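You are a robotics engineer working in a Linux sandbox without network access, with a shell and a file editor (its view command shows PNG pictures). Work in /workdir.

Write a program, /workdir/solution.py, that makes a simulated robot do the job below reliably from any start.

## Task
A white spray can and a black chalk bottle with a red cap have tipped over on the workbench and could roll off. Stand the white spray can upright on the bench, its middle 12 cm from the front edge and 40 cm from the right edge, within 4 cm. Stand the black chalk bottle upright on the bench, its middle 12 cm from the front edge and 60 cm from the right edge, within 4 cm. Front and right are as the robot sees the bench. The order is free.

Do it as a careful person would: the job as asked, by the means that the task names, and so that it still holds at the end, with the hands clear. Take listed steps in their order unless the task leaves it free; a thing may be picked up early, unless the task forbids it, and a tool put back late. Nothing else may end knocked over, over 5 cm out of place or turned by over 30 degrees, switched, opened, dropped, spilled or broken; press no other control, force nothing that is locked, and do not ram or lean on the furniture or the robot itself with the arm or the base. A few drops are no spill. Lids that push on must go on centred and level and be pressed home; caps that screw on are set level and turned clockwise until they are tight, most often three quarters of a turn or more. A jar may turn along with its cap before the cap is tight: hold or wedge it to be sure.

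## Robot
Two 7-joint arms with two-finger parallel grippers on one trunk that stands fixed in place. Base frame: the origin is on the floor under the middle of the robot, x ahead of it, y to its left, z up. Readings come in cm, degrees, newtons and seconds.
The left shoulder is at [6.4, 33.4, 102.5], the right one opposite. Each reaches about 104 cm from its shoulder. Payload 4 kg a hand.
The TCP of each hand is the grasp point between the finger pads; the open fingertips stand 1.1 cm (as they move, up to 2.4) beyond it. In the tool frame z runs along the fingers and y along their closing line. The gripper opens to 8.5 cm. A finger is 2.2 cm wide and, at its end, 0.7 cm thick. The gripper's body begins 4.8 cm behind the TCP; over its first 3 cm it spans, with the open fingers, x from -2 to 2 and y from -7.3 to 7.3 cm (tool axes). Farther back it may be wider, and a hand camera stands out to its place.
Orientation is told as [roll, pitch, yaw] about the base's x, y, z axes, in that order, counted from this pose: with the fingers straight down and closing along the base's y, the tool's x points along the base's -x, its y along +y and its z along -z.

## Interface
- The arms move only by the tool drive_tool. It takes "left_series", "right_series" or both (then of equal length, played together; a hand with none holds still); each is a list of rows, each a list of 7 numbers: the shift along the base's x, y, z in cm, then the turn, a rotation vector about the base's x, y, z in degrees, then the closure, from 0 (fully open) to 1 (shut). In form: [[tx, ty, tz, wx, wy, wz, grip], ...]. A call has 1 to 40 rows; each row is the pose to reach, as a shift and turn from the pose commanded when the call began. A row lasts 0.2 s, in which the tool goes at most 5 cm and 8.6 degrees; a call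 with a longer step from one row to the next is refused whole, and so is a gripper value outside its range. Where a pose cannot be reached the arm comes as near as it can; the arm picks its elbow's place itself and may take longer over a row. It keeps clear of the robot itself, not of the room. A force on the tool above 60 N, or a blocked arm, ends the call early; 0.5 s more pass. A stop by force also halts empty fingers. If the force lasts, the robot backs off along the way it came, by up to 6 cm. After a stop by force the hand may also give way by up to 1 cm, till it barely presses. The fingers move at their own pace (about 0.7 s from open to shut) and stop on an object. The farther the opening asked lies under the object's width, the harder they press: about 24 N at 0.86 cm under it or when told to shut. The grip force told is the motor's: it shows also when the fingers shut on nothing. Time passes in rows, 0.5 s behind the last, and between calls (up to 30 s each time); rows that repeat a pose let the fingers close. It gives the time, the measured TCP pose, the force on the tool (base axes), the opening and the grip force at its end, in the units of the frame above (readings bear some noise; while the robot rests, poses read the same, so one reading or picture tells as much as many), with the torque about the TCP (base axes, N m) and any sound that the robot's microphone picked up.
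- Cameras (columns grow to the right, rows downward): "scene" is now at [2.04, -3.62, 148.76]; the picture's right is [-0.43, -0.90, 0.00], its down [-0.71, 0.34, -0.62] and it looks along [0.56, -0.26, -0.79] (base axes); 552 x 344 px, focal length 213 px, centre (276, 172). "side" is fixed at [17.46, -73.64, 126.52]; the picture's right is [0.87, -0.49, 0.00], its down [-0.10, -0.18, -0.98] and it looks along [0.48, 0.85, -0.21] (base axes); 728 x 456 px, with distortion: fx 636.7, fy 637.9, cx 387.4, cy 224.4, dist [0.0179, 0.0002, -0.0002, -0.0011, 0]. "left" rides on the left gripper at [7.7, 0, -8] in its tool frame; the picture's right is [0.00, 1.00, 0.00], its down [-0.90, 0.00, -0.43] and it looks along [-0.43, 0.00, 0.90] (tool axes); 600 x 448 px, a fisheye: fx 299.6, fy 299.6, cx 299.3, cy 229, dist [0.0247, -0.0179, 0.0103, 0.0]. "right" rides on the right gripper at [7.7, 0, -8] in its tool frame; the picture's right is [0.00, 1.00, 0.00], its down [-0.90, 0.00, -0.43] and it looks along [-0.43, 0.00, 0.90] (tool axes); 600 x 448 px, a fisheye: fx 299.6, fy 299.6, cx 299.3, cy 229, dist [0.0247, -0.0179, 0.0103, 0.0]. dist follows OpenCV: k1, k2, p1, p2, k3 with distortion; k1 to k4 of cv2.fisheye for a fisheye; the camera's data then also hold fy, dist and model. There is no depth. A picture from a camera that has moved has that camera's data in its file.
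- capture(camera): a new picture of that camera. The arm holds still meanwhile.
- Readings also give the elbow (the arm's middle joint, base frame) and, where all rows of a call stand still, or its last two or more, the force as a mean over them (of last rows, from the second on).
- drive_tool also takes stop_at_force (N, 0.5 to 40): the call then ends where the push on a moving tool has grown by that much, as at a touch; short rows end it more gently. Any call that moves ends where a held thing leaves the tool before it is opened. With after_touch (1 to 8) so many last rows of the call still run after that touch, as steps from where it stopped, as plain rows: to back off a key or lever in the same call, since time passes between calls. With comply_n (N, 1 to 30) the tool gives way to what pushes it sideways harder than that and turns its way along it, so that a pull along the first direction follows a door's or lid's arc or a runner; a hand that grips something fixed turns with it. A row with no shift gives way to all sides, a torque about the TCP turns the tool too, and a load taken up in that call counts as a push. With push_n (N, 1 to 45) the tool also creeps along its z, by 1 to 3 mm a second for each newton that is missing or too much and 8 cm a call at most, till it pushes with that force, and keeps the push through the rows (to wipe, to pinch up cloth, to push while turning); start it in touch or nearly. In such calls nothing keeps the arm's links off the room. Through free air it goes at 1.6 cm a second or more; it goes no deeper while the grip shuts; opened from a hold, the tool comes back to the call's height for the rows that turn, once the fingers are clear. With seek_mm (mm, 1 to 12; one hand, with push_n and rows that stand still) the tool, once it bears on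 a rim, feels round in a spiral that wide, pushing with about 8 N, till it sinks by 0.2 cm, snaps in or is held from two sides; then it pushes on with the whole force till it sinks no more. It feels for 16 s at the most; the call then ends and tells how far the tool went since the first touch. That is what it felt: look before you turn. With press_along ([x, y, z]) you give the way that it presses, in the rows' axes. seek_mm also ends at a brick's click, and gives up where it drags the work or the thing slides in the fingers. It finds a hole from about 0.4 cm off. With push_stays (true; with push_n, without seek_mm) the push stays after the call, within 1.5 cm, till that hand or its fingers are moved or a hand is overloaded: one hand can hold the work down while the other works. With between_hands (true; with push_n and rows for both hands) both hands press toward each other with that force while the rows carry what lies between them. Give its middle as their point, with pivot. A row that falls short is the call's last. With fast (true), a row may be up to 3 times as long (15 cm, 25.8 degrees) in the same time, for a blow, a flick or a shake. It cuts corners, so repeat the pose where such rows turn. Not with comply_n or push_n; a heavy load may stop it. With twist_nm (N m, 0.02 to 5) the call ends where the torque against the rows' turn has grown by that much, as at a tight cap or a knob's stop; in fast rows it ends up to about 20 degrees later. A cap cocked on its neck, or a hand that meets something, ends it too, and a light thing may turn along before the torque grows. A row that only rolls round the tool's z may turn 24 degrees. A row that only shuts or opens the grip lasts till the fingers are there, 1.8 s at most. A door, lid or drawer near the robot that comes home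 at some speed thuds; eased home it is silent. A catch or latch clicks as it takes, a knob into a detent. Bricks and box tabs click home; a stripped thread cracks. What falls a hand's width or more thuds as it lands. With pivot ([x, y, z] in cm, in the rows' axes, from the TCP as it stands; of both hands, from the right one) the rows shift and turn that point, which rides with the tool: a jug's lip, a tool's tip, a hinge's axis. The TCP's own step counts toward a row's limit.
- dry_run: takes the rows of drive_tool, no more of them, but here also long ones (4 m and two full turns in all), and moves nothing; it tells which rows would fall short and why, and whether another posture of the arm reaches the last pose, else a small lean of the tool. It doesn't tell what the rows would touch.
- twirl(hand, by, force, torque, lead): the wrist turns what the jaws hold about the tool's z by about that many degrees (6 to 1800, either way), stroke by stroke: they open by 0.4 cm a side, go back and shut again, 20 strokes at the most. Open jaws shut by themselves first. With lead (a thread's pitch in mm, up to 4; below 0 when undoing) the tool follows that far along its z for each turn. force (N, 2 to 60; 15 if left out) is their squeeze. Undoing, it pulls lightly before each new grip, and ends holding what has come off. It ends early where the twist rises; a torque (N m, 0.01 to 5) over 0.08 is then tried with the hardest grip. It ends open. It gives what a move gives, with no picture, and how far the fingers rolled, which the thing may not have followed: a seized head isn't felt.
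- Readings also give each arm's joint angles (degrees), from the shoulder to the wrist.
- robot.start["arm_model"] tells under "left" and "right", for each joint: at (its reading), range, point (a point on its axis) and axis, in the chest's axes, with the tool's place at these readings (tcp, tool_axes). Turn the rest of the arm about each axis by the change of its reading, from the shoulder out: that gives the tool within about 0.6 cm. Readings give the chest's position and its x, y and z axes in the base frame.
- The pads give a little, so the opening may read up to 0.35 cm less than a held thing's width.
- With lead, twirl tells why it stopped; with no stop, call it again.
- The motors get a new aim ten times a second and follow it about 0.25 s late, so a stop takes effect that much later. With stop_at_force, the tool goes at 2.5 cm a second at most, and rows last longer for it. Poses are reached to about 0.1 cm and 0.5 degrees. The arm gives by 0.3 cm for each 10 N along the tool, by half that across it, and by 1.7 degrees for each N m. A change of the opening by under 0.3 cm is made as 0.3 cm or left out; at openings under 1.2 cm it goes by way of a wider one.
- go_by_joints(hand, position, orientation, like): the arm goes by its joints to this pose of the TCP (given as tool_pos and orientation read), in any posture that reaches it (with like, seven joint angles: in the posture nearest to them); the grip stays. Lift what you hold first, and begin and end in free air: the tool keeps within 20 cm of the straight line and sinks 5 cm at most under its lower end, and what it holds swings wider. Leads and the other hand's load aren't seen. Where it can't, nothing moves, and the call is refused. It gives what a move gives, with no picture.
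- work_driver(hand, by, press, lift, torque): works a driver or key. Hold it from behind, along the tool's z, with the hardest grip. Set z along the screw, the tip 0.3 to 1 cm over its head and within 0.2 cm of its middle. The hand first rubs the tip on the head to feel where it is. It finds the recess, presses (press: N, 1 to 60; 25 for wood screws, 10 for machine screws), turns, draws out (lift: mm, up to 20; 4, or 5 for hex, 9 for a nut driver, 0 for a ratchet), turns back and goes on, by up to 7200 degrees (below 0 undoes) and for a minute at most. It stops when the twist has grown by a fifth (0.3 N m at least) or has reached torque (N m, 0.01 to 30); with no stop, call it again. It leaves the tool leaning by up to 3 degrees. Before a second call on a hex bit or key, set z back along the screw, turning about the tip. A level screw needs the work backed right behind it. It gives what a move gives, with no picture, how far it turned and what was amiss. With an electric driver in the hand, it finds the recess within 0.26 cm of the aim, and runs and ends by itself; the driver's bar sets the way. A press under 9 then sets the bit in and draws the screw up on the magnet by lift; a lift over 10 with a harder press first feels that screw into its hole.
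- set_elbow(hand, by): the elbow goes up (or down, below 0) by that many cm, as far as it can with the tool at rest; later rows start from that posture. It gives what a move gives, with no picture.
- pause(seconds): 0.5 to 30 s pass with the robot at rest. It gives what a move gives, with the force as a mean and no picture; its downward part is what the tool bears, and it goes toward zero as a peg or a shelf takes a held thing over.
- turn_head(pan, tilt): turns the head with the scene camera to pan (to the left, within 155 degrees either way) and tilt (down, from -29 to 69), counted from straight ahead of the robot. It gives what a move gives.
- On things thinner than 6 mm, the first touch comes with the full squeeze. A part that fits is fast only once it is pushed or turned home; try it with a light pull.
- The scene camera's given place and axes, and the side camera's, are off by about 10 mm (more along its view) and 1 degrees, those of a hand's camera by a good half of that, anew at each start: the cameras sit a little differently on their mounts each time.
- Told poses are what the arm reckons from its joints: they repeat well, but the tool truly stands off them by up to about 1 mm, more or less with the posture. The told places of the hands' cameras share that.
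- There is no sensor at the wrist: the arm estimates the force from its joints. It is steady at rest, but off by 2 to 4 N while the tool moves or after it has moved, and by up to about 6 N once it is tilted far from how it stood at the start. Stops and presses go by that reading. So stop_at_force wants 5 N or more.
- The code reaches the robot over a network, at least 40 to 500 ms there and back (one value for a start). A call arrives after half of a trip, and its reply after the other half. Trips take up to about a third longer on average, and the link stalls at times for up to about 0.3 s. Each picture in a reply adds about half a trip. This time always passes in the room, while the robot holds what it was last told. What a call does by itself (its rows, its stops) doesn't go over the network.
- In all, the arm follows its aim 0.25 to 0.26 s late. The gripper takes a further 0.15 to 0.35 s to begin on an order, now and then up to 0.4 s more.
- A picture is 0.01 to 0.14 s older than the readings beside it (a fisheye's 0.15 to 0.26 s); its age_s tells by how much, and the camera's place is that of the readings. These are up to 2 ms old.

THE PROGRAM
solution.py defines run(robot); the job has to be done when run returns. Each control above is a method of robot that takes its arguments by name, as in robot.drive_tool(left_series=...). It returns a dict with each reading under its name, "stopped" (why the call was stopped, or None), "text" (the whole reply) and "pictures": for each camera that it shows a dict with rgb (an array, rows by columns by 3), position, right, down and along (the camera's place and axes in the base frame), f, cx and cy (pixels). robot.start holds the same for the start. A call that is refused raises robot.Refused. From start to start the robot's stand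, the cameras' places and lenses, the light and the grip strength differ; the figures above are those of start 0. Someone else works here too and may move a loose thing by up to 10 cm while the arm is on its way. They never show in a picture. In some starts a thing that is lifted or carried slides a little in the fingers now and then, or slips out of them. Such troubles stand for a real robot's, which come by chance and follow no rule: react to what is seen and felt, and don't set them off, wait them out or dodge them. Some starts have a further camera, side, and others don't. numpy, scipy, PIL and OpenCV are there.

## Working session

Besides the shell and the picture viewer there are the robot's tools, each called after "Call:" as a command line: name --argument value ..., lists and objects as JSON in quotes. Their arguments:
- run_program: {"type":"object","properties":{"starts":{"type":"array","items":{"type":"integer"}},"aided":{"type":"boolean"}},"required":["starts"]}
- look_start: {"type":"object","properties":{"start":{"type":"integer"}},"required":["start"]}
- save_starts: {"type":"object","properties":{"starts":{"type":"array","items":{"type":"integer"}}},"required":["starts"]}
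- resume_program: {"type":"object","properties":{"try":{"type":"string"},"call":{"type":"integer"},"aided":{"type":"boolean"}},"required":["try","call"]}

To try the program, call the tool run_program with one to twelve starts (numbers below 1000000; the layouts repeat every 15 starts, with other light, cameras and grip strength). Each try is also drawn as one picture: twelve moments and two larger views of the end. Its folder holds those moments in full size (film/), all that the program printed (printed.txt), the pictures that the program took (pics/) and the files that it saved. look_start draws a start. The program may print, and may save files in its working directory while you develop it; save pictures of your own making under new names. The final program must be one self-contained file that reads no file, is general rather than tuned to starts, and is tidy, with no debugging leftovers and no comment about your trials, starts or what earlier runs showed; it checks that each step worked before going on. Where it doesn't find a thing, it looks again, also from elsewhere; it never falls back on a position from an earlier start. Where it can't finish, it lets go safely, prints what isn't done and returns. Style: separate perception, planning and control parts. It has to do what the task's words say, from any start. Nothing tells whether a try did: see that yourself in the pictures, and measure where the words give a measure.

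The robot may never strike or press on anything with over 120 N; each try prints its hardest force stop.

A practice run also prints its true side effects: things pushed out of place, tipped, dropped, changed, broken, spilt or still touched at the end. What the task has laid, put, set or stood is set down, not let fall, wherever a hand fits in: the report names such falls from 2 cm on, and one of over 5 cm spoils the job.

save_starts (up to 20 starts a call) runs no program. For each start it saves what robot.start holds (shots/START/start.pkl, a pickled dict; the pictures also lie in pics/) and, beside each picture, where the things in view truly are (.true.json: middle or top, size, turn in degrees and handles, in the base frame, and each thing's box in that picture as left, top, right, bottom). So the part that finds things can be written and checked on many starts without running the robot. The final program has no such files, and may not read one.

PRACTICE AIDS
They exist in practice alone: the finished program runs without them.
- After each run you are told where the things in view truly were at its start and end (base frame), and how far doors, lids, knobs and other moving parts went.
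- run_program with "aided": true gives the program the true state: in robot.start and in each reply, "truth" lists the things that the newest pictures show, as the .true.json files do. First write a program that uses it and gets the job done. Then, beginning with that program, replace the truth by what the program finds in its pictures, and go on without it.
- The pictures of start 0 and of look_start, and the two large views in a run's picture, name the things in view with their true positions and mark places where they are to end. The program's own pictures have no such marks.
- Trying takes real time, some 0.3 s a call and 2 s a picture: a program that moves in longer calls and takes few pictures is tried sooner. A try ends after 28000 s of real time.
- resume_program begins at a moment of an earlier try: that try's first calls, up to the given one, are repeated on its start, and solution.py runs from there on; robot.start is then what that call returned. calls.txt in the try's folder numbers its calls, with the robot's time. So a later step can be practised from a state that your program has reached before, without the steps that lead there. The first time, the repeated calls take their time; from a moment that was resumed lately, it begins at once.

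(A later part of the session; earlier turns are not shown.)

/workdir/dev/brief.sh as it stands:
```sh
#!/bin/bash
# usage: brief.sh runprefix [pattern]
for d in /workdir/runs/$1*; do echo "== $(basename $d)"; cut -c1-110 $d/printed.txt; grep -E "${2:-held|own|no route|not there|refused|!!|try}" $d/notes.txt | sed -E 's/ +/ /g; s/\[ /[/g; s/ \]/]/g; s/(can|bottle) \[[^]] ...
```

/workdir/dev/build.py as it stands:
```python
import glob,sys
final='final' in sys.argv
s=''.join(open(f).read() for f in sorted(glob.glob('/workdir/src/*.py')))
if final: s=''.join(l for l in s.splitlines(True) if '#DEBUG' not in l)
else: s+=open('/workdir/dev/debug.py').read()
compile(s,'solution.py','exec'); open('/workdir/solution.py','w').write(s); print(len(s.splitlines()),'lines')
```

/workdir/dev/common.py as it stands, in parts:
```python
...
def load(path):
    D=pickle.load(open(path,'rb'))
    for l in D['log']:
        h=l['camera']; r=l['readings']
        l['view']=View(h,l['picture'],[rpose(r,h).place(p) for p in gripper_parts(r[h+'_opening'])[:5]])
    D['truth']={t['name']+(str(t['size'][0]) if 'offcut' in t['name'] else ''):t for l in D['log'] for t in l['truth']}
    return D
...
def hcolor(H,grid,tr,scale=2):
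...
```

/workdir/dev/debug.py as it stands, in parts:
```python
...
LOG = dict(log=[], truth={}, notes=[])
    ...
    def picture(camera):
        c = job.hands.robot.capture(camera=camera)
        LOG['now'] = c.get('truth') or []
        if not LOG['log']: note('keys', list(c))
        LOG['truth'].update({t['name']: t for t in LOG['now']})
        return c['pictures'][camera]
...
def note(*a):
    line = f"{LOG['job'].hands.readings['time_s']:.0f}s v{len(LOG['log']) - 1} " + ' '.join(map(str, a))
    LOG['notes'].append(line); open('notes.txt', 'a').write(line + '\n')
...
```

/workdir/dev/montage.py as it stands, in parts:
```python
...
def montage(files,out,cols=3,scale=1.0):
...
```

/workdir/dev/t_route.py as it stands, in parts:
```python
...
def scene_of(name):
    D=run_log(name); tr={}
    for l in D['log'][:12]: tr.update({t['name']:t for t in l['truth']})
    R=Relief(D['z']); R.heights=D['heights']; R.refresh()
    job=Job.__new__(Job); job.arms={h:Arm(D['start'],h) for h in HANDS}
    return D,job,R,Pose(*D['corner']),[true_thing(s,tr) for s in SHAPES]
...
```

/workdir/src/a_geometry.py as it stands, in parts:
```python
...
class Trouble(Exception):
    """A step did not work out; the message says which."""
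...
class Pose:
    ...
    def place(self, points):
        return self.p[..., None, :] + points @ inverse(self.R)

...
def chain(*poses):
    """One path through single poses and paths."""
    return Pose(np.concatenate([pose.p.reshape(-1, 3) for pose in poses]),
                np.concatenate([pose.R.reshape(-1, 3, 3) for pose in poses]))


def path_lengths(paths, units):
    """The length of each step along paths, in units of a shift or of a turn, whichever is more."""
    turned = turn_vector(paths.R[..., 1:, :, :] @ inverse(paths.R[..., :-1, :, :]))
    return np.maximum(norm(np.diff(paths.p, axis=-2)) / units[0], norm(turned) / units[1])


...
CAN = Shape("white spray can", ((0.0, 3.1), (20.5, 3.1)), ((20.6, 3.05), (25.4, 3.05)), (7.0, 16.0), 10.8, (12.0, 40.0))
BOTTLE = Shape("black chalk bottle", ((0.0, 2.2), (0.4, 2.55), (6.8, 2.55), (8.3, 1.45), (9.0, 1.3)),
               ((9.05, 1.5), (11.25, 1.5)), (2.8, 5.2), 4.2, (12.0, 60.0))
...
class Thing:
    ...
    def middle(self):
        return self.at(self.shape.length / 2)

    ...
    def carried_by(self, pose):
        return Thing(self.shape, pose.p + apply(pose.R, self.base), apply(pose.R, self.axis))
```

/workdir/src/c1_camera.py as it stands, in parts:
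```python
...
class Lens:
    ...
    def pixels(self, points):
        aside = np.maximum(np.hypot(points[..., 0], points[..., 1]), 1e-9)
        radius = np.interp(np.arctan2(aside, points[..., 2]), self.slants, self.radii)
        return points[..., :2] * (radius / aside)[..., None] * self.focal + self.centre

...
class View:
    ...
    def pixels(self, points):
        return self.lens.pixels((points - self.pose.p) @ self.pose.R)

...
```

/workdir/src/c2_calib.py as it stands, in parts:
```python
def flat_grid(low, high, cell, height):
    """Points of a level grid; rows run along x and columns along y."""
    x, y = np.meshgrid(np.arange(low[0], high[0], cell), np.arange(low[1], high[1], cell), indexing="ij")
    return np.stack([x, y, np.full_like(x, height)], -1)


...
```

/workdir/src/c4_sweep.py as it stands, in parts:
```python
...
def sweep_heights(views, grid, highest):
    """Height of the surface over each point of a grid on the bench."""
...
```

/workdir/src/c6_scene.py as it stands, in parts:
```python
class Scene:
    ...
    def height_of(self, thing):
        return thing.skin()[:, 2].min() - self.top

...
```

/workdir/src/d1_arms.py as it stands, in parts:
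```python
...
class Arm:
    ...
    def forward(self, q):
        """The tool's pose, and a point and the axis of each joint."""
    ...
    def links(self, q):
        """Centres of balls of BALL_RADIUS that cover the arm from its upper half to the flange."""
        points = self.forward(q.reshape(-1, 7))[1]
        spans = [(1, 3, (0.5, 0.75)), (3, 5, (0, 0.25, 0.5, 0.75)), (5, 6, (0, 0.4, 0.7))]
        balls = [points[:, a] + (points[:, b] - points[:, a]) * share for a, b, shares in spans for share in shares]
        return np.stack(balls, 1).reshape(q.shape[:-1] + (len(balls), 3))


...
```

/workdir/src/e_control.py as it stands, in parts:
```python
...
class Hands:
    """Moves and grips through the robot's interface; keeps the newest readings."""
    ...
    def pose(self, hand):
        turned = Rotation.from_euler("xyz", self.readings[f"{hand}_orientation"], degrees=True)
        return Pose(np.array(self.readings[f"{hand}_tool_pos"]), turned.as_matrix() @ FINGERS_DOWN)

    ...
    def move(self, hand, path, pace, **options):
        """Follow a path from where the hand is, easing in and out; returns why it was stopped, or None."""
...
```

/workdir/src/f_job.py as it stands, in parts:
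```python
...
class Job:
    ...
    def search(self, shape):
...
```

```bash
cat /tmp/bash_jobs.1000/f2b05e392632/stdout
```

```text
can [80. -0.] 109 3s right c6.0 t-7 phi21 cam1 s13.7 b0.7 o8.4 [0. 0. 1.]
can [77. 11.] 126 9s left c5.6 t30 phi7 cam-1 s11.5 b0.3 o8.4 [-0. 1. 0.]
can [80. 3.] 101 20s left c7.3 t30 phi14 cam-1 s11.5 b0.7 o8.4 [-0. 1. 0.]
can [79. 2.] 106 2s right c6.1 t0 phi21 cam1 s11.5 b0.7 o8.4 [0. 0. 1.]
can [80. 6.] 109 9s left c5.8 t30 phi7 cam-1 s11.5 b0.3 o8.4 [-0. 1. 0.]
can [80. 6.] 100 16s left c7.1 t30 phi7 cam-1 s11.5 b0.3 o8.4 [-0. 1. 0.]
can [81. 9.] 104 9s left c6.2 t30 phi14 cam-1 s11.5 b0.3 o8.4 [-0. 1. 0.]
can [80. 1.] 119 2s right c7.0 t8 phi21 cam-1 s13.8 b0.7 o8.4 [0. 0. 1.]
can [81. 0.] 110 8s left c6.3 t30 phi14 cam-1 s11.5 b0.3 o8.4 [-0. 1. 0.]
can [78. 8.] 100 19s left c6.0 t30 phi7 cam-1 s11.5 b0.3 o8.4 [-0. 1. 0.]
can [77. 10.] 121 9s left c5.4 t30 phi0 cam-1 s9.2 b0.3 o8.4 [-0. 1. 0.]
can [79. 2.] 108 2s right c5.9 t-0 phi21 cam1 s11.5 b0.7 o8.4 [0. 0. 1.]
can [74. 10.] 108 3s right c4.6 t-8 phi21 cam1 s13.8 b0.7 o8.4 [0. 0. 1.]
can [79. 2.] 109 2s right c7.1 t-0 phi21 cam1 s11.5 b0.3 o8.4 [0. 0. 1.]
can [55. 1.] -68 5s left c0.3 t0 phi0 cam1 s11.5 b-0.5 o8.4 [0. 0. 1.]
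can [58. -31.] 110 3s right c0.3 t0 phi0 cam1 s11.5 b-0.5 o8.4 [0. 0. 1.]
can [55. -32.] -78 3s right c0.3 t0 phi0 cam1 s11.5 b-0.5 o8.4 [0. 0. 1.]
can [57. -24.] -118 4s right c0.3 t0 phi0 cam1 s11.5 b-0.5 o8.4 [0. 0. 1.]
can [56. -34.] -26 3s right c0.3 t0 phi0 cam1 s11.5 b-0.5 o8.4 [0. 0. 1.]
can [55. -8.] -164 5s right c1.0 t0 phi0 cam1 s11.5 b-0.5 o8.4 [0. 0. 1.]
can [53. -17.] 4 5s right c0.4 t0 phi0 cam1 s11.5 b-0.5 o8.4 [0. 0. 1.]
can [54. -11.] 147 4s right c0.3 t0 phi0 cam1 s11.5 b-0.5 o8.4 [0. 0. 1.]
can [59. -8.] 121 4s right c0.3 t0 phi0 cam1 s11.5 b-0.5 o8.4 [0. 0. 1.]
can [58. -7.] -92 5s left c0.3 t0 phi0 cam1 s11.5 b-0.5 o8.4 [0. 0. 1.]
can [54. 24.] -113 4s left c0.3 t0 phi0 cam1 s11.5 b-0.5 o8.4 [0. 0. 1.]
can [55. -19.] -111 4s right c0.3 t0 phi0 cam1 s11.5 b-0.5 o8.4 [0. 0. 1.]
can [52. 20.] -91 5s left c0.3 t0 phi0 cam1 s11.5 b-0.5 o8.4 [0. 0. 1.]
can [57. -11.] -132 4s right c0.4 t8 phi-0 cam1 s11.5 b-0.5 o8.4 [0. 0. 1.]
bot [81. 18.] -76 31s left c5.2 t-15 phi-14 cam-1 s4.0 b1.1 o7.3 [-0.9 -0.5 0.]
bot [82. 17.] -61 43s left c4.8 t-15 phi-14 cam1 s4.0 b1.1 o7.3 [-0.9 -0.5 0.]
bot [83. 14.] -46 39s left c5.1 t-23 phi-7 cam1 s4.6 b0.7 o7.3 [-0.9 -0.5 0.]
bot [79. 16.] -52 44s left c4.7 t-15 phi-7 cam1 s4.6 b0.7 o7.3 [-0.9 -0.5 0.]
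bot [84. 27.] -89 22s left c30.0 t-30 phi-21 cam1 s2.8 b1.1 o6.2 [-0.5 -0.9 0.]
bot [80. 11.] -53 40s left c4.8 t-15 phi-7 cam1 s4.0 b0.7 o7.3 [-0.9 -0.5 0.]
bot [81. 17.] -94 2s left c5.9 t22 phi-21 cam1 s5.2 b1.1 o7.3 [0. 0. 1.]
bot [77. 15.] -83 2s left c6.9 t22 phi-21 cam1 s4.6 b1.1 o7.3 [0. 0. 1.]
bot [83. 11.] -68 45s left c5.4 t-15 phi-14 cam-1 s4.0 b1.1 o7.3 [-0.9 -0.5 0.]
bot [76. 15.] -84 2s right c5.2 t30 phi-21 cam1 s5.2 b1.1 o7.3 [0. 0. 1.]
bot [81. 11.] -60 48s left c4.9 t-15 phi-14 cam1 s4.0 b1.1 o7.3 [-0.9 -0.5 0.]
bot [83. 15.] -38 48s left c5.1 t-22 phi-7 cam1 s4.6 b0.7 o7.3 [-0.9 -0.5 0.]
bot [55. 1.] -68 8s left c7.3 t22 phi-21 cam1 s3.4 b1.1 o7.3 [0. 0. 1.]
bot [58. -31.] 110 37s NONE [27, 120]
bot [58. 18.] -87 6s left c4.3 t45 phi-21 cam-1 s4.6 b1.1 o7.3 [0. 0. 1.]
bot [78. 4.] 163 4s left c1.8 t30 phi0 cam1 s4.6 b0.3 o7.3 [0. 0. 1.]
bot [63. -3.] 87 6s left c1.3 t45 phi7 cam-1 s4.6 b0.7 o7.3 [0. 0. 1.]
bot [55. -32.] -78 41s NONE [72, 120]
bot [76. -10.] 79 42s right c7.1 t-8 phi7 cam1 s4.6 b1.1 o6.2 [-1. -0. 0.]
bot [56. -34.] -26 47s NONE [120, 120]
bot [55. -8.] -164 9s left c0.8 t38 phi0 cam1 s4.0 b0.3 o7.3 [0. 0. 1.]
bot [75. -0.] -112 41s right c7.1 t23 phi-7 cam-1 s2.8 b0.7 o6.2 [-1. -0. 0.]
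```

```bash
cd /workdir && cat > dev/sc_drop.py <<'E'

# ---- practice scenario: let each thing fall once somewhere on its way
_carry = Job.carry
_rng = np.random.default_rng()
_left = {}
def carry(self, hand, path):
    shape = self.held.shape
    if len(LOG['notes']) and not hasattr(self, 'drops'): self.drops = {CAN: _rng.uniform(1, 20), BOTTLE: _rng.uniform(1, 14)}
    if self.drops.get(shape) is not None and len(path) > 3:
        full = chain(self.hands.pose(hand), path); due = np.cumsum(path_lengths(full, Hands.GENTLE))
        if due[-1] > self.drops[shape]:
            k = int(np.searchsorted(due, self.drops[shape])); self.drops[shape] = None
            drive0 = self.hands.drive
            def drive(h, rows, **o):
                rows = np.array(rows); rows[-3:, 6] = 1 - (2 * shape.radius + 0.3) / 8.5
                return drive0(h, rows, **o)
            self.hands.drive = drive
            self.hands.move(hand, path[:k + 2], Hands.GENTLE); self.hands.drive = drive0
            t = self.scene.things[shape] = self.held.carried_by(self.hands.pose(hand))
            note('!! DROP', t.middle.round(), t.axis.round(1), 'low', round(self.scene.height_of(t), 1))
            raise Trouble('dropped on purpose')
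        self.drops[shape] -= due[-1]
    return _carry(self, hand, path)
Job.carry = carry
E
python - <<'E'
s=open('/workdir/dev/build.py').read()
s=s.replace("compile(s","s+=''.join(open(f'/workdir/dev/{a}.py').read() for a in sys.argv[1:] if a.startswith('sc_'))\ncompile(s")
open('/workdir/dev/build.py','w').write(s)
E
python dev/build.py sc_drop
```

```text
1779 lines
```

Call:
run_program --starts '[0,1,2,4,5,6]' --aided true

```text
start 0: the program ran to its end; ended at 479 s after 168 calls; force stops 0; side effects: none; picture: runs/013_start0/film.png
truly, at the start (base frame, cm): fly spray can middle [72.3, -5.7, 91.1], turned 39.0 degrees; assembly bench top [87.0, 30.0, 88.0], turned 90.0 degrees; chalk bottle middle [80.2, 8.4, 90.5], turned -159.0 degrees; floor offcut middle [65.0, -25.0, 88.9], turned 90.0 degrees; fly spray cap middle [65.3, 3.0, 91.1], turned 39.0 degrees; floor offcut middle [59.0, 17.0, 88.9], turned 90.0 degrees
truly, at the end (base frame, cm): fly spray can middle [54.1, -29.1, 99.8], turned 68.0 degrees; assembly bench top [87.0, 30.0, 88.0], turned 90.0 degrees; chalk bottle middle [54.1, -10.0, 93.3], turned 90.0 degrees; fly spray cap middle [54.1, -29.1, 110.9], turned 68.0 degrees
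truly, parts that move: dowel slides from 0 (shut) to 14 (open) mm: 0 at the start, 0 to 0 on the way, 0 at the end; bench impact driver chuck turns from 0 (shut) to 360 (open) degrees: -0 at the start, -0 to -0 on the way, -0 at the end; bench impact driver trigger slides from 0 (shut) to 7 (open) mm: -0 at the start, -0 to -0 on the way, -0 at the end; bench impact driver direction switch slides from -4 (shut) to 4 (open) mm: 4 at the start, 4 to 4 on the way, 4 at the end; bench drill chuck turns from 0 (shut) to 360 (open) degrees: -0 at the start, -0 to -0 on the way, -0 at the end; first old screw head turns from 0 (shut) to 360 (open) degrees: -0 at the start, -0 to -0 on the way, -0 at the end; bench drill direction switch slides from -4 (shut) to 4 (open) mm: 4 at the start, 4 to 4 on the way, 4 at the end; bench drill trigger slides from 0 (shut) to 7 (open) mm: -0 at the start, -0 to -0 on the way, -0 at the end
Setback: dropped on purpose.
Setback: the left hand was stopped on its way: stopped in row 1 (right hand): the arm was blocked; the commanded pose is now the measured one.
Setback: the left hand was stopped on its way: stopped in row 7 (right hand): the arm was blocked; the commanded pose is now the measured one.
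Setback: dropped on purpose.

start 1: the program ran to its end; ended at 812 s after 350 calls; force stops 0; side effects: none; picture: runs/013_start1/film.png
truly, at the start (base frame, cm): fly spray can middle [77.3, 4.3, 91.1], turned 39.0 degrees; chalk bottle middle [85.2, 18.5, 90.5], turned -159.0 degrees; floor offcut middle [64.0, 27.0, 88.9], turned 90.0 degrees; fly spray cap middle [70.3, 13.0, 91.1], turned 39.0 degrees
truly, at the end (base frame, cm): fly spray can middle [57.7, -21.7, 99.8], turned 111.0 degrees; assembly bench top [92.0, 40.0, 88.0], turned 90.0 degrees; chalk bottle middle [59.2, -0.2, 93.3], turned 144.0 degrees; fly spray cap middle [57.7, -21.7, 110.9], turned 111.0 degrees
truly, parts that move: dowel slides from 0 (shut) to 14 (open) mm: 0 at the start, 0 to 0 on the way, 0 at the end; bench impact driver chuck turns from 0 (shut) to 360 (open) degrees: -0 at the start, -0 to -0 on the way, -0 at the end; bench drill chuck turns from 0 (shut) to 360 (open) degrees: -0 at the start, -0 to -0 on the way, -0 at the end; bench drill direction switch slides from -4 (shut) to 4 (open) mm: 4 at the start, 4 to 4 on the way, 4 at the end; bench drill trigger slides from 0 (shut) to 7 (open) mm: -0 at the start, -0 to -0 on the way, -0 at the end; second old screw head turns from 0 (shut) to 360 (open) degrees: -0 at the start, -0 to -0 on the way, -0 at the end; first old screw head turns from 0 (shut) to 360 (open) degrees: -0 at the start, -0 to -0 on the way, -0 at the end; front right screw slides from 0 (shut) to 22 (open) mm: 0 at the start, 0 to 0 on the way, 0 at the end
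Setback: dropped on purpose.
Setback: dropped on purpose.
Setback: the black chalk bottle is nowhere to be seen.
Setback: the black chalk bottle is nowhere to be seen.
Setback: the black chalk bottle is nowhere to be seen.
Setback: the black chalk bottle is nowhere to be seen.
Not done: the black chalk bottle has not been seen standing at its place.

start 2: the program ran to its end; ended at 494 s after 165 calls; force stops 0; side effects: none; picture: runs/013_start2/film.png
truly, at the start (base frame, cm): fly spray can middle [77.3, -0.7, 91.1], turned 39.0 degrees; assembly bench top [92.0, 35.0, 88.0], turned 90.0 degrees; chalk bottle middle [85.2, 13.5, 90.5], turned -159.0 degrees; floor offcut middle [64.0, 22.0, 88.9], turned 90.0 degrees; fly spray cap middle [70.3, 8.0, 91.1], turned 39.0 degrees; waste elbow middle [74.5, 22.5, 90.3], turned 89.0 degrees
truly, at the end (base frame, cm): fly spray can middle [59.1, -24.6, 99.8], turned -24.0 degrees; assembly bench top [92.0, 35.0, 88.0], turned 90.0 degrees; chalk bottle middle [59.2, -4.7, 93.3], turned 149.0 degrees; fly spray cap middle [59.1, -24.6, 110.9], turned -24.0 degrees
truly, parts that move: dowel slides from 0 (shut) to 14 (open) mm: 0 at the start, 0 to 0 on the way, 0 at the end; bench impact driver chuck turns from 0 (shut) to 360 (open) degrees: -0 at the start, -0 to -0 on the way, -0 at the end; bench impact driver trigger slides from 0 (shut) to 7 (open) mm: -0 at the start, -0 to -0 on the way, -0 at the end; bench impact driver direction switch slides from -4 (shut) to 4 (open) mm: 4 at the start, 4 to 4 on the way, 4 at the end; bench drill chuck turns from 0 (shut) to 360 (open) degrees: -0 at the start, -0 to -0 on the way, -0 at the end; first old screw head turns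 from 0 (shut) to 360 (open) degrees: -0 at the start, -0 to -0 on the way, -0 at the end; bench drill direction switch slides from -4 (shut) to 4 (open) mm: 4 at the start, 4 to 4 on the way, 4 at the end; bench drill trigger slides from 0 (shut) to 7 (open) mm: -0 at the start, -0 to -0 on the way, -0 at the end
Setback: dropped on purpose.
Setback: dropped on purpose.

start 4: the program ran to its end; ended at 458 s after 191 calls; force stops 0; side effects: none; picture: runs/013_start4/film.png
truly, at the start (base frame, cm): fly spray can middle [77.3, 4.3, 91.1], turned 39.0 degrees; assembly bench top [92.0, 40.0, 88.0], turned 90.0 degrees; chalk bottle middle [85.2, 18.4, 90.5], turned -159.0 degrees; floor offcut middle [64.0, 27.0, 88.9], turned 90.0 degrees; fly spray cap middle [70.3, 13.0, 91.1], turned 39.0 degrees; waste elbow middle [74.6, 27.4, 90.3], turned 89.0 degrees
truly, at the end (base frame, cm): fly spray can middle [59.1, -19.8, 99.8], turned 142.0 degrees; assembly bench top [92.0, 40.0, 88.0], turned 90.0 degrees; chalk bottle middle [59.3, -0.6, 93.3], turned 135.0 degrees; fly spray cap middle [59.1, -19.8, 110.9], turned 142.0 degrees
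truly, parts that move: dowel slides from 0 (shut) to 14 (open) mm: 0 at the start, 0 to 0 on the way, 0 at the end; bench impact driver chuck turns from 0 (shut) to 360 (open) degrees: -0 at the start, -0 to -0 on the way, -0 at the end; bench drill chuck turns from 0 (shut) to 360 (open) degrees: -0 at the start, -0 to -0 on the way, -0 at the end; bench drill direction switch slides from -4 (shut) to 4 (open) mm: 4 at the start, 4 to 4 on the way, 4 at the end; bench drill trigger slides from 0 (shut) to 7 (open) mm: -0 at the start, -0 to -0 on the way, -0 at the end; second old screw head turns from 0 (shut) to 360 (open) degrees: -0 at the start, -0 to -0 on the way, -0 at the end; first old screw head turns from 0 (shut) to 360 (open) degrees: -0 at the start, -0 to -0 on the way, -0 at the end; front right screw slides from 0 (shut) to 22 (open) mm: 0 at the start, 0 to 0 on the way, 0 at the end
Setback: dropped on purpose.
Setback: the left hand was stopped on its way: stopped in row 4 (right hand): the arm was blocked; the commanded pose is now the measured one.
Setback: dropped on purpose.
Setback: the black chalk bottle cannot be set down properly.

start 5: the program ran to its end; ended at 499 s after 182 calls; force stops 0; side effects: none; picture: runs/013_start5/film.png
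truly, at the start (base frame, cm): fly spray can middle [77.3, -0.7, 91.1], turned 39.0 degrees; assembly bench top [92.0, 35.0, 88.0], turned 90.0 degrees; chalk bottle middle [85.2, 13.5, 90.5], turned -159.0 degrees; floor offcut middle [64.0, 22.0, 88.9], turned 90.0 degrees; fly spray cap middle [70.3, 8.0, 91.1], turned 39.0 degrees; floor offcut middle [70.0, -20.0, 88.9], turned 90.0 degrees
truly, at the end (base frame, cm): fly spray can middle [59.1, -24.8, 99.8], turned -83.0 degrees; assembly bench top [92.0, 35.0, 88.0], turned 90.0 degrees; chalk bottle middle [59.1, -4.7, 93.3], turned 82.0 degrees; fly spray cap middle [59.1, -24.8, 110.9], turned -83.0 degrees
truly, parts that move: dowel slides from 0 (shut) to 14 (open) mm: 0 at the start, 0 to 0 on the way, 0 at the end; bench impact driver chuck turns from 0 (shut) to 360 (open) degrees: -0 at the start, -0 to -0 on the way, -0 at the end; bench impact driver trigger slides from 0 (shut) to 7 (open) mm: -0 at the start, -0 to -0 on the way, -0 at the end; bench impact driver direction switch slides from -4 (shut) to 4 (open) mm: 4 at the start, 4 to 4 on the way, 4 at the end; bench drill chuck turns from 0 (shut) to 360 (open) degrees: -0 at the start, -0 to -0 on the way, -0 at the end; first old screw head turns from 0 (shut) to 360 (open) degrees: -0 at the start, -0 to -0 on the way, -0 at the end; bench drill direction switch slides from -4 (shut) to 4 (open) mm: 4 at the start, 4 to 4 on the way, 4 at the end; bench drill trigger slides from 0 (shut) to 7 (open) mm: -0 at the start, -0 to -0 on the way, -0 at the end
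Setback: dropped on purpose.
Setback: dropped on purpose.

start 6: the program ran to its end; ended at 548 s after 201 calls; force stops 0; side effects: none; picture: runs/013_start6/film.png
truly, at the start (base frame, cm): fly spray can middle [72.3, -5.7, 91.1], turned 39.0 degrees; assembly bench top [87.0, 30.0, 88.0], turned 90.0 degrees; chalk bottle middle [80.2, 8.5, 90.5], turned -159.0 degrees; floor offcut middle [59.0, 17.0, 88.9], turned 90.0 degrees; fly spray cap middle [65.3, 3.0, 91.1], turned 39.0 degrees; waste elbow middle [69.5, 17.5, 90.3], turned 89.0 degrees; floor offcut middle [65.0, -25.0, 88.9], turned 90.0 degrees
truly, at the end (base frame, cm): fly spray can middle [54.1, -29.7, 99.8], turned 61.0 degrees; assembly bench top [87.0, 30.0, 88.0], turned 90.0 degrees; chalk bottle middle [54.1, -9.8, 93.3], turned -62.0 degrees; fly spray cap middle [54.1, -29.7, 110.9], turned 61.0 degrees
truly, parts that move: dowel slides from 0 (shut) to 14 (open) mm: 0 at the start, 0 to 0 on the way, 0 at the end; bench impact driver chuck turns from 0 (shut) to 360 (open) degrees: -0 at the start, -0 to -0 on the way, -0 at the end; bench impact driver trigger slides from 0 (shut) to 7 (open) mm: -0 at the start, -0 to -0 on the way, -0 at the end; bench impact driver direction switch slides from -4 (shut) to 4 (open) mm: 4 at the start, 4 to 4 on the way, 4 at the end; bench drill chuck turns from 0 (shut) to 360 (open) degrees: -0 at the start, -0 to -0 on the way, -0 at the end; first old screw head turns from 0 (shut) to 360 (open) degrees: -0 at the start, -0 to -0 on the way, -0 at the end; second old screw head turns from 0 (shut) to 360 (open) degrees: -0 at the start, -0 to -0 on the way, -0 at the end; bench drill direction switch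 slides from -4 (shut) to 4 (open) mm: 4 at the start, 4 to 4 on the way, 4 at the end
Setback: dropped on purpose.
Setback: dropped on purpose.
```

```bash
cd /workdir && dev/brief.sh 013_start0 "no route|not there|refused|!!|try|park|inspected" 150 24 | tail -n +6; dev/brief.sh 013_start4 "held|no route|not there|refused|!!|try|lowered" 150 | tail -n +6;  dev/brief.sh 013_start1 "held|no route|not there|refused|!!|try|fits|lowered" 150 34| tail -n +8
```

```text
35s v4 park left [13. -0. 8. 0. 6. 0. -6.]
102s v14 inspected can
113s v14 park right [-15. -0. -9. -1. -7. 1. 6.]
113s v14 try right c1.8 t15 phi7 cam-1 s11.5 b-0.1 o8.4 tgt[54. -30. 101.][0. 0. 1.]
143s v18 !! DROP [54. -28. 98.] [0.1 0.9 0.4] low 2.7
170s v23 inspected can
181s v23 park right [-54. -5. -29. -1. -25. 6. 25.]
185s v23 try right c0.3 t0 phi-0 cam1 s11.5 b-0.5 o8.4 tgt[54. -30. 101.][0. 0. 1.]
226s v27 !! stopped in row 3 (right hand): the arm was blocked; the commanded pose is now the measured one []
228s v27 !! stopped in row 1 (right hand): the arm was blocked; the commanded pose is now the measured one []
230s v27 !! stopped in row 7 (right hand): the arm was blocked; the commanded pose is now the measured one []
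235s v27 park left [18. -0. 11. 0. 7. 0. -7.]
251s v31 inspected can
272s v36 inspected bottle
286s v36 park right [-17. -1. -10. 0. -7. 0. 7.]
286s v36 try left c6.4 t-15 phi-21 cam-1 s4.0 b1.1 o7.3 tgt[54. -10. 91.][-0.9 -0.5 0.]
340s v40 !! DROP [55. -10. 93.] [-0.2 -1. -0.] low 2.5
345s v40 !! OUT row 4
353s v40 park left [10. -0. 6. 0. 4. -0. -4.]
369s v45 inspected bottle
380s v45 park right [18. -0. 11. 0. 7. 0. -7.]
382s v45 try left c6.4 t15 phi-21 cam1 s4.6 b1.1 o7.3 tgt[54. -10. 94.][0. 0. 1.]
428s v49 park right [4. 0. 2. -0. 2. 0. -2.]
432s v49 park left [-95. 45. -136. -1. 41. 12. -39.]
103s v14 try right c5.1 t7 phi21 cam1 s11.5 b0.7 o8.4 tgt[59. -20. 101.][0. 0. 1.]
129s v18 !! DROP [59. -19. 99.] [0.2 0.9 0.5] low 2.4
160s v23 try right c0.4 t-0 phi-0 cam1 s11.5 b-0.5 o8.4 tgt[59. -20. 101.][0. 0. 1.]
188s v26 held 0.87 slid 0.39 6.15 can inhand [-0.6 0. -0.2] [0. -0.]
192s v26 lowered touch [0.03 -0.01 0.82] [2.6, -0.5, -1.0]
192s v27 held 0.85 slid 0.14 6.15 can inhand [-0.5 -0. -0.2] [0. -0.]
200s v27 !! stopped in row 4 (right hand): the arm was blocked; the commanded pose is now the measured one []
251s v36 try left c6.7 t-15 phi-21 cam1 s3.4 b1.1 o7.3 tgt[59. -0. 91.][-0.9 -0.5 0.]
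302s v40 !! DROP [61. -1. 94.] [-0.1 -1. -0.] low 2.9
307s v40 !! OUT row 4
337s v45 try left c6.5 t15 phi-21 cam1 s4.6 b1.1 o7.3 tgt[59. -0. 94.][0. 0. 1.]
366s v48 held 0.71 slid 0.74 4.92 bottle inhand [0. 0.1 1.6] [1. -14.8]
371s v48 lowered None [0.08 -0.01 0.15] [-1.4, -1.4, 1.4]
371s v49 held 0.69 slid 0.16 4.92 bottle inhand [0. 0.1 1.6] [0. -14.9]
373s v50 held 0.69 slid 0.08 4.92 bottle inhand [0. 0.2 1.6] [-0.9 -14.8]
376s v50 lowered None [-0.03 -0.05 0.03] [-0.8, -1.7, -2.3]
376s v51 held 0.7 slid 0.15 4.92 bottle inhand [0. -0. 1.6] [1. -14.7]
378s v52 held 0.68 slid 0.17 4.92 bottle inhand [-0. 0. 1.6] [0.9 -14.8]
381s v52 lowered None [-0.06 -0.01 -0.04] [-0.4, -1.9, -2.5]
381s v53 held 0.71 slid 0.14 4.92 bottle inhand [-0. 0.1 1.5] [1. -14.8]
383s v54 held 0.68 slid 0.11 4.92 bottle inhand [-0. 0.1 1.5] [-0.4 -14.3]
387s v54 lowered None [0.07 0.05 0.04] [0.2, -1.2, -1.9]
387s v55 held 0.69 slid 0.14 4.92 bottle inhand [0. 0.1 1.6] [0.9 -14.7]
389s v56 held 0.71 slid 0.13 4.92 bottle inhand [0. 0.2 1.5] [-0.9 -14.8]
392s v56 lowered None [0. -0.03 -0.] [0.3, -1.8, -2.1]
392s v57 held 0.7 slid 0.17 4.92 bottle inhand [-0. 0. 1.5] [1. -14.8]
394s v58 held 0.7 slid 0.12 4.92 bottle inhand [-0. 0. 1.6] [0.9 -14.8]
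397s v58 lowered None [-0.06 -0.03 0.02] [-0.5, -2.1, -2.3]
397s v59 held 0.7 slid 0.18 4.92 bottle inhand [-0. 0.1 1.5] [0.9 -14.7]
399s v60 held 0.69 slid 0.13 4.92 bottle inhand [-0. 0.1 1.5] [-0.3 -14.3]
403s v60 lowered None [0.04 -0.03 -0.03] [-0.5, -1.3, -3.4]
403s v61 held 0.69 slid 0.1 4.92 bottle inhand [0. 0. 1.5] [1. -14.8]
Not done: the black chalk bottle has not been seen standing at its place.
45s v9 fits [(array([76.8, 5. , 91.9]), 0.84), (array([103.9, -6.8, 92.7]), 0.47), (array([104.7, -15.6, 92.2]), 0.47)]
45s v9 fits [(array([85.2, 18.2, 91.1]), 0.79), (array([81.3, -17. , 90.3]), 0.23), (array([103.4, 18.6, 87.1]), 0.16)]
89s v14 fits [(array([76.7, 5. , 91.3]), 0.87), (array([73.3, 9.7, 90.4]), 0.66), (array([77.8, 3.8, 91.]), 0.81)]
100s v14 try right c5.6 t15 phi21 cam1 s11.5 b0.7 o8.4 tgt[59. -20. 101.][0. 0. 1.]
126s v18 !! DROP [59. -20. 104.] [-0. 0.3 0.9] low 2.5
148s v22 fits [(array([57.7, -9.1, 91.3]), 0.87), (array([57.9, -10.9, 91.2]), 0.81), (array([57.6, -9.1, 91.3]), 0.87)]
148s v22 not there 4 can
167s v27 fits [(array([57.6, -9.2, 91.3]), 0.86), (array([57.7, -10.2, 91.2]), 0.83), (array([57.6, -8.9, 91.3]), 0.85)]
180s v27 try right c3.3 t8 phi7 cam1 s11.5 b0.3 o8.4 tgt[58. -22. 101.][0. 0. 1.]
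215s v33 held 0.88 slid 0.56 6.12 can inhand [-0.5 0. 0.7] [-0.3 -7.3]
219s v33 lowered touch [0. 0.02 0.79] [1.1, 1.6, -1.2]
219s v34 held 0.75 slid 0.11 6.12 can inhand [-0.5 0. 0.7] [-0.2 -7.3]
242s v38 fits [(array([57.9, -21.8, 100.9]), 0.85), (array([83.4, -4. , 85.5]), 0.24), (array([61.8, -15.4, 85.5]), 0.1)]
265s v43 fits [(array([85.4, 18.2, 90.8]), 0.85), (array([105.8, 16.6, 82.9]), 0.26), (array([107.1, 15.2, 82.1]), 0.18)]
277s v43 try left c7.6 t-15 phi-21 cam1 s3.4 b1.1 o7.3 tgt[59. 2. 91.][-0.9 -0.5 0.]
328s v47 !! DROP [60. 1. 94.] [-0.5 -0.9 -0.] low 2.8
332s v47 !! OUT row 4
348s v52 fits [(array([60.1, 2.3, 90.7]), 0.88), (array([60.1, 2.4, 90.9]), 0.89), (array([59. , -1.7, 86.1]), 0.4)]
360s v52 try right c1.7 t37 phi-7 cam1 s3.4 b0.7 o7.3 tgt[59. 0. 94.][0. 0. 1.]
394s v55 held 0.15 slid 2.52 4.95 bottle inhand [1.3 0. 0.3] [1. -37.6]
398s v56 held 0.88 slid 0.45 4.95 bottle inhand [1.3 0. 0.3] [1. -37.6]
402s v56 lowered touch [0.04 -0.02 0.61] [-1.9, 2.5, 3.4]
402s v57 held 0.87 slid 0.21 4.95 bottle inhand [1.3 0. 0.3] [1. -37.5]
431s v61 fits [(array([59.5, -0.2, 92.9]), 0.58), (array([83.2, -18.2, 86.8]), 0.36), (array([59.6, -0.3, 92.8]), 0.58)]
431s v61 not there 4 None
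472s v71 fits [(array([59.4, -0. , 92.8]), 0.54), (array([81.9, -16.9, 89.6]), 0.26), (array([59.5, -0.8, 92.7]), 0.53)]
512s v79 fits [(array([59.3, -0.1, 93.]), 0.57), (array([80.9, -16.9, 90.4]), 0.33), (array([59.3, 0.1, 92.9]), 0.56)]
535s v83 fits [(array([57.9, -21.8, 100.9]), 0.8), (array([82.4, -4.1, 87.]), 0.39), (array([79.5, -1.7, 89.3]), 0.19)]
577s v93 fits [(array([59.5, -0.1, 92.8]), 0.54), (array([81.9, -16.8, 89.5]), 0.25), (array([59.5, 0.3, 92.6]), 0.52)]
617s v101 fits [(array([59.3, -0.2, 92.8]), 0.55), (array([80.8, -17. , 90.5]), 0.32), (array([103.9, 15.6, 86.1]), 0.18)]
667s v111 fits [(array([59.4, -0.2, 92.9]), 0.55), (array([81.9, -16.8, 89.5]), 0.25), (array([59.4, -0.6, 92.7]), 0.55)]
707s v119 fits [(array([59.2, -0.2, 92.9]), 0.57), (array([80.9, -17.1, 90.3]), 0.26), (array([59.2, 0. , 92.8]), 0.56)]
757s v129 fits [(array([59.4, -0.1, 92.7]), 0.54), (array([81.5, -16.8, 89.9]), 0.27), (array([59.4, 0.2, 92.6]), 0.53)]
796s v137 fits [(array([59.2, -0.2, 92.9]), 0.57), (array([80.7, -16.9, 90.4]), 0.29), (array([59.2, -0.1, 92.8]), 0.56)]
```

View /workdir/runs/013_start0/film.png

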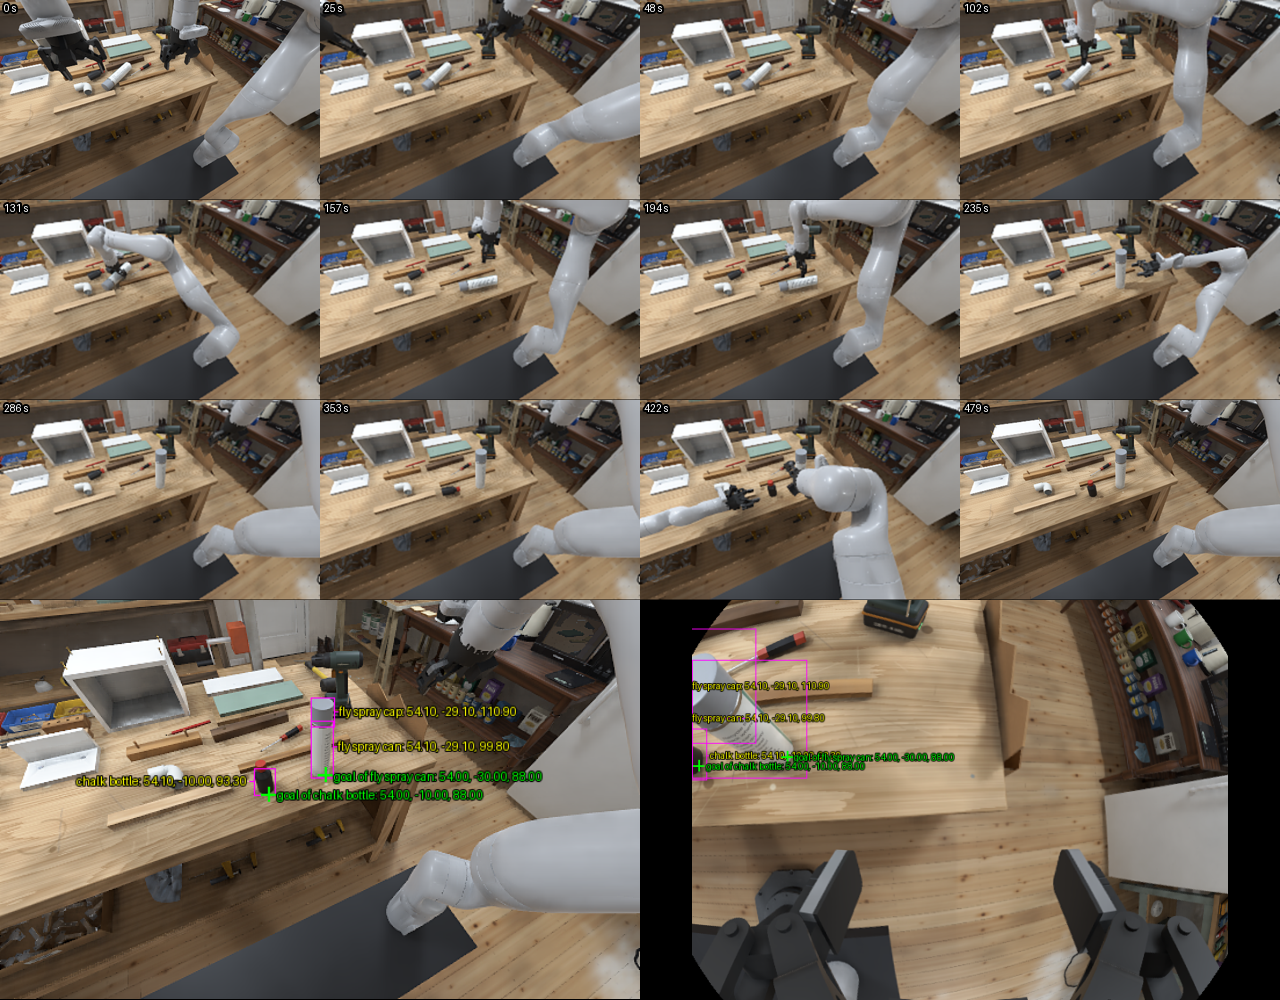

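```bash
cd /workdir/dev && python - <<'E'
import pickle,numpy as np,re
np.set_printoptions(precision=1,suppress=True,linewidth=170)
for n,a,b in (('013_start0',219,250),('013_start4',191,212)):
  D=pickle.load(open(f'/workdir/runs/{n}/log.pkl','rb'))
  for i,d in enumerate(D['drives']):
    t=float(re.search(r'time_s: ([\d.]+)',d['text']).group(1))
    if a<t<b:
        g=lambda k: re.search(k+r': (.*)',d['text']).group(1)
        print(i,t,d['hand'],len(d['rows']),(d['stopped'] or '')[11:40],'|',g('right_tool_pos'),g('right_ft_force'),g('right_elbow'),np.array(eval(g('right_joint angles'))).round())
E
python -c "
import cv2
a=cv2.imread('/workdir/runs/013_start0/film/07_235s.png'); print(a.shape); cv2.imwrite('/workdir/dev/m1.png',cv2.resize(a,None,fx=1.6,fy=1.6))"
```

```text
40 219.7 right 17 row 16 (right hand): the forc | [54.05, -29.15, 99.5] [-1.0, -4.2, -4.1] [25.39, -67.2, 117.59] [-59.  70. -51.  91. -40.  71. 129.]
41 222.6 right 3  | [54.06, -29.15, 99.53] [-1.1, -4.1, -0.3] [25.39, -67.2, 117.59] [-59.  70. -51.  91. -40.  71. 129.]
42 224.6 right 6  | [52.74, -39.15, 99.52] [-0.4, -2.2, -0.3] [22.2, -69.2, 116.49] [-65.  71. -49.  80. -34.  85. 124.]
43 225.9 right 3 row 3 (right hand): the arm w | [52.73, -39.12, 99.55] [-0.1, -2.3, -0.4] [22.2, -69.2, 116.49] [-65.  71. -49.  80. -34.  85. 124.]
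44 227.5 left 21 row 1 (right hand): the arm w | [52.74, -39.12, 99.54] [-0.2, -2.8, 0.1] [22.2, -69.2, 116.49] [-65.  71. -49.  80. -34.  85. 124.]
45 230.4 left 21 row 7 (right hand): the arm w | [52.78, -39.06, 99.58] [-0.9, -2.8, -0.4] [22.3, -69.2, 116.6] [-65.  71. -49.  80. -34.  85. 124.]
46 234.9 left 17  | [52.75, -39.11, 99.53] [0.5, -2.6, -0.7] [22.2, -69.19, 116.5] [-65.  71. -49.  80. -34.  85. 124.]
47 241.2 right 18  | [54.12, -33.15, 120.85] [-0.6, -1.1, -0.6] [20.8, -41.01, 141.02] [-26.  24. -48.  53.  19. 100.  40.]
48 244.7 right 10  | [34.82, -29.39, 118.64] [-1.2, -1.3, -1.2] [-9.68, -14.69, 136.99] [-51. -35. -17. 112. -34.  73.  43.]
49 247.4 right 6  | [44.63, -38.38, 119.27] [-2.6, -2.3, -0.6] [3.09, -27.39, 144.1] [-70.  -8. -50.  88. -11.  75.  11.]
40 192.4 right 19 row 17 (right hand): the forc | [59.15, -19.58, 99.33] [2.6, -0.5, -1.0] [30.7, -65.68, 111.9] [-52.  78. -65.  90. -33.  54. 121.]
41 194.7 right 3  | [59.15, -19.58, 99.36] [2.2, -0.7, 3.0] [30.7, -65.68, 111.9] [-52.  78. -65.  90. -33.  54. 121.]
42 196.5 right 6  | [57.8, -29.45, 99.4] [2.2, -0.8, 2.5] [26.17, -68.61, 112.31] [-59.  77. -62.  83. -28.  68. 118.]
43 197.8 right 3  | [57.77, -29.4, 99.37] [2.9, -0.7, 1.7] [26.3, -68.6, 112.2] [-59.  77. -62.  83. -28.  68. 118.]
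44 200.3 left 19 row 4 (right hand): the arm w | [57.75, -29.28, 99.37] [3.2, 0.1, 3.5] [26.29, -68.52, 112.2] [-59.  77. -62.  83. -28.  68. 118.]
45 204.6 left 17  | [57.79, -29.39, 99.36] [2.1, -1.9, 3.0] [26.3, -68.6, 112.2] [-59.  77. -62.  83. -28.  68. 118.]
46 209.5 right 20  | [54.93, -18.12, 120.43] [0.4, -0.4, -0.4] [24.7, -33.69, 140.22] [  0.  27. -36.  47.  18. 102. -10.]
(400, 640, 3)
```

View /workdir/dev/m1.png

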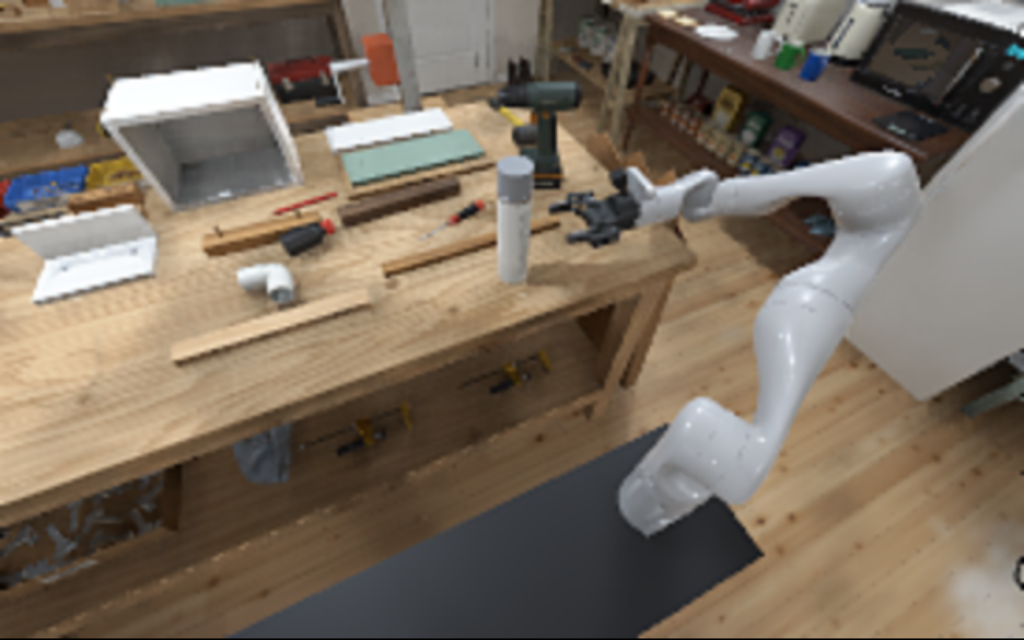

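```bash
cd /workdir/dev && python - <<'E'
from t_route import *
D,job,R,corner,th=scene_of('013_start0')
d=D['drives'][43]; print(d['text'][:260]); arm=job.arms['right']
print(arm.forward(d['q1'][None])[1][0].round(1)); print(corner.p, np.degrees(arm.low).round(), np.degrees(arm.high).round())
print(D['drives'][42]['rows'][:,:3].T, D['drives'][43]['rows'][0])
for k in (0,1,2,3):
  pass
E
cat ../start0/pics/000_scene.true.json 2>/dev/null | head -c 300; python - <<'E'
import glob,json
seen={}
for f in glob.glob('/workdir/shots/0/**/*.true.json',recursive=True)+glob.glob('/workdir/shots/[3,6]/**/*.true.json',recursive=True):
    J=json.load(open(f)); 
    for t in (J if isinstance(J,list) else J.get('things',[])):
        c=t.get('centre') or t.get('top')
        if c and c[1]<-45: seen[t['name']]=(c,t.get('size'))
for k,v in seen.items(): print(k,v)
E
```

```text
time_s: 225.9
left_tool_pos: [42.73, -24.1, 119.63]
left_orientation: [-29.4, 43.6, 102.6]
left_ft_force: [5.5, -1.2, -1.8]
left_mean force: [5.46, -1.04, -1.74]
left_moment: [-0.2, 0.61, -0.07]
left_opening: 8.51
left_gripper_force: 0.2
left_joint angles: [34
[[  6.  -33.   89.6]
 [  5.5 -33.2 102.5]
 [ 13.4 -51.5 109.3]
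 [ 22.2 -69.2 116.5]
 [ 39.8 -69.5 105.3]
 [ 48.6 -69.9  99.4]
 [ 50.9 -53.3  99.5]]
[ 42.12 -69.74  88.33] [-175. -126. -175.    2. -175. -117. -175.] [175. 126. 175. 145. 175. 117. 175.]
[[-0.11 -0.33 -0.66 -0.99 -1.21 -1.32]
 [-0.83 -2.48 -4.96 -7.43 -9.09 -9.91]
 [ 0.    0.    0.    0.    0.    0.  ]] [0. 0. 0. 0. 0. 0. 0.]
```

```bash
cd /workdir/dev && python - <<'E'
from t_route import *
ims=[]
for n in ('013_start0','013_start4'):
    D,job,R,corner,th=scene_of(n); V=[D['V'][i] for i in range(10)]
    grid=flat_grid((15,-110),(110,-40),0.5,D['z']); H=sweep_heights(V,grid,28.0); ims.append(hcolor(H,grid,{},scale=2))
    d=D['drives'][43]; arm=job.arms['right']; L=arm.links(d['q1'][None])[0]
    for i in (5,7,8,9):
        v=V[i]; im=v.picture['rgb'][...,::-1].copy()
        for z,c in ((0,(0,255,0)),(8,(0,0,255))):
            P=corner.place(np.array([[x,-2,z] for x in range(0,60,5)],float))
            for p in v.pixels(P): cv2.circle(im,tuple(map(int,p)),2,c,-1)
        if i in (8,9): ims.append(im)
    print(H[::10,int((corner.p[1]+110)*2)-16:int((corner.p[1]+110)*2)+2].max(1))
ims=[cv2.resize(i,(600,448)) for i in ims]
montage(ims,'m1.png',3,0.75)
E
```

```text
[ 0.   2.4  0.8  3.2  4.8 22.  21.2 21.2 21.2 21.2 21.2 18.4 15.6 14.  16.  14.  12.4  8.8 10. ]
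[ 2.4  4.   3.6  2.8  3.2  3.6 26.  25.6 27.6 27.6 27.6 21.6 20.  20.  16.8 14.4 11.6 12.8 11.6]
```

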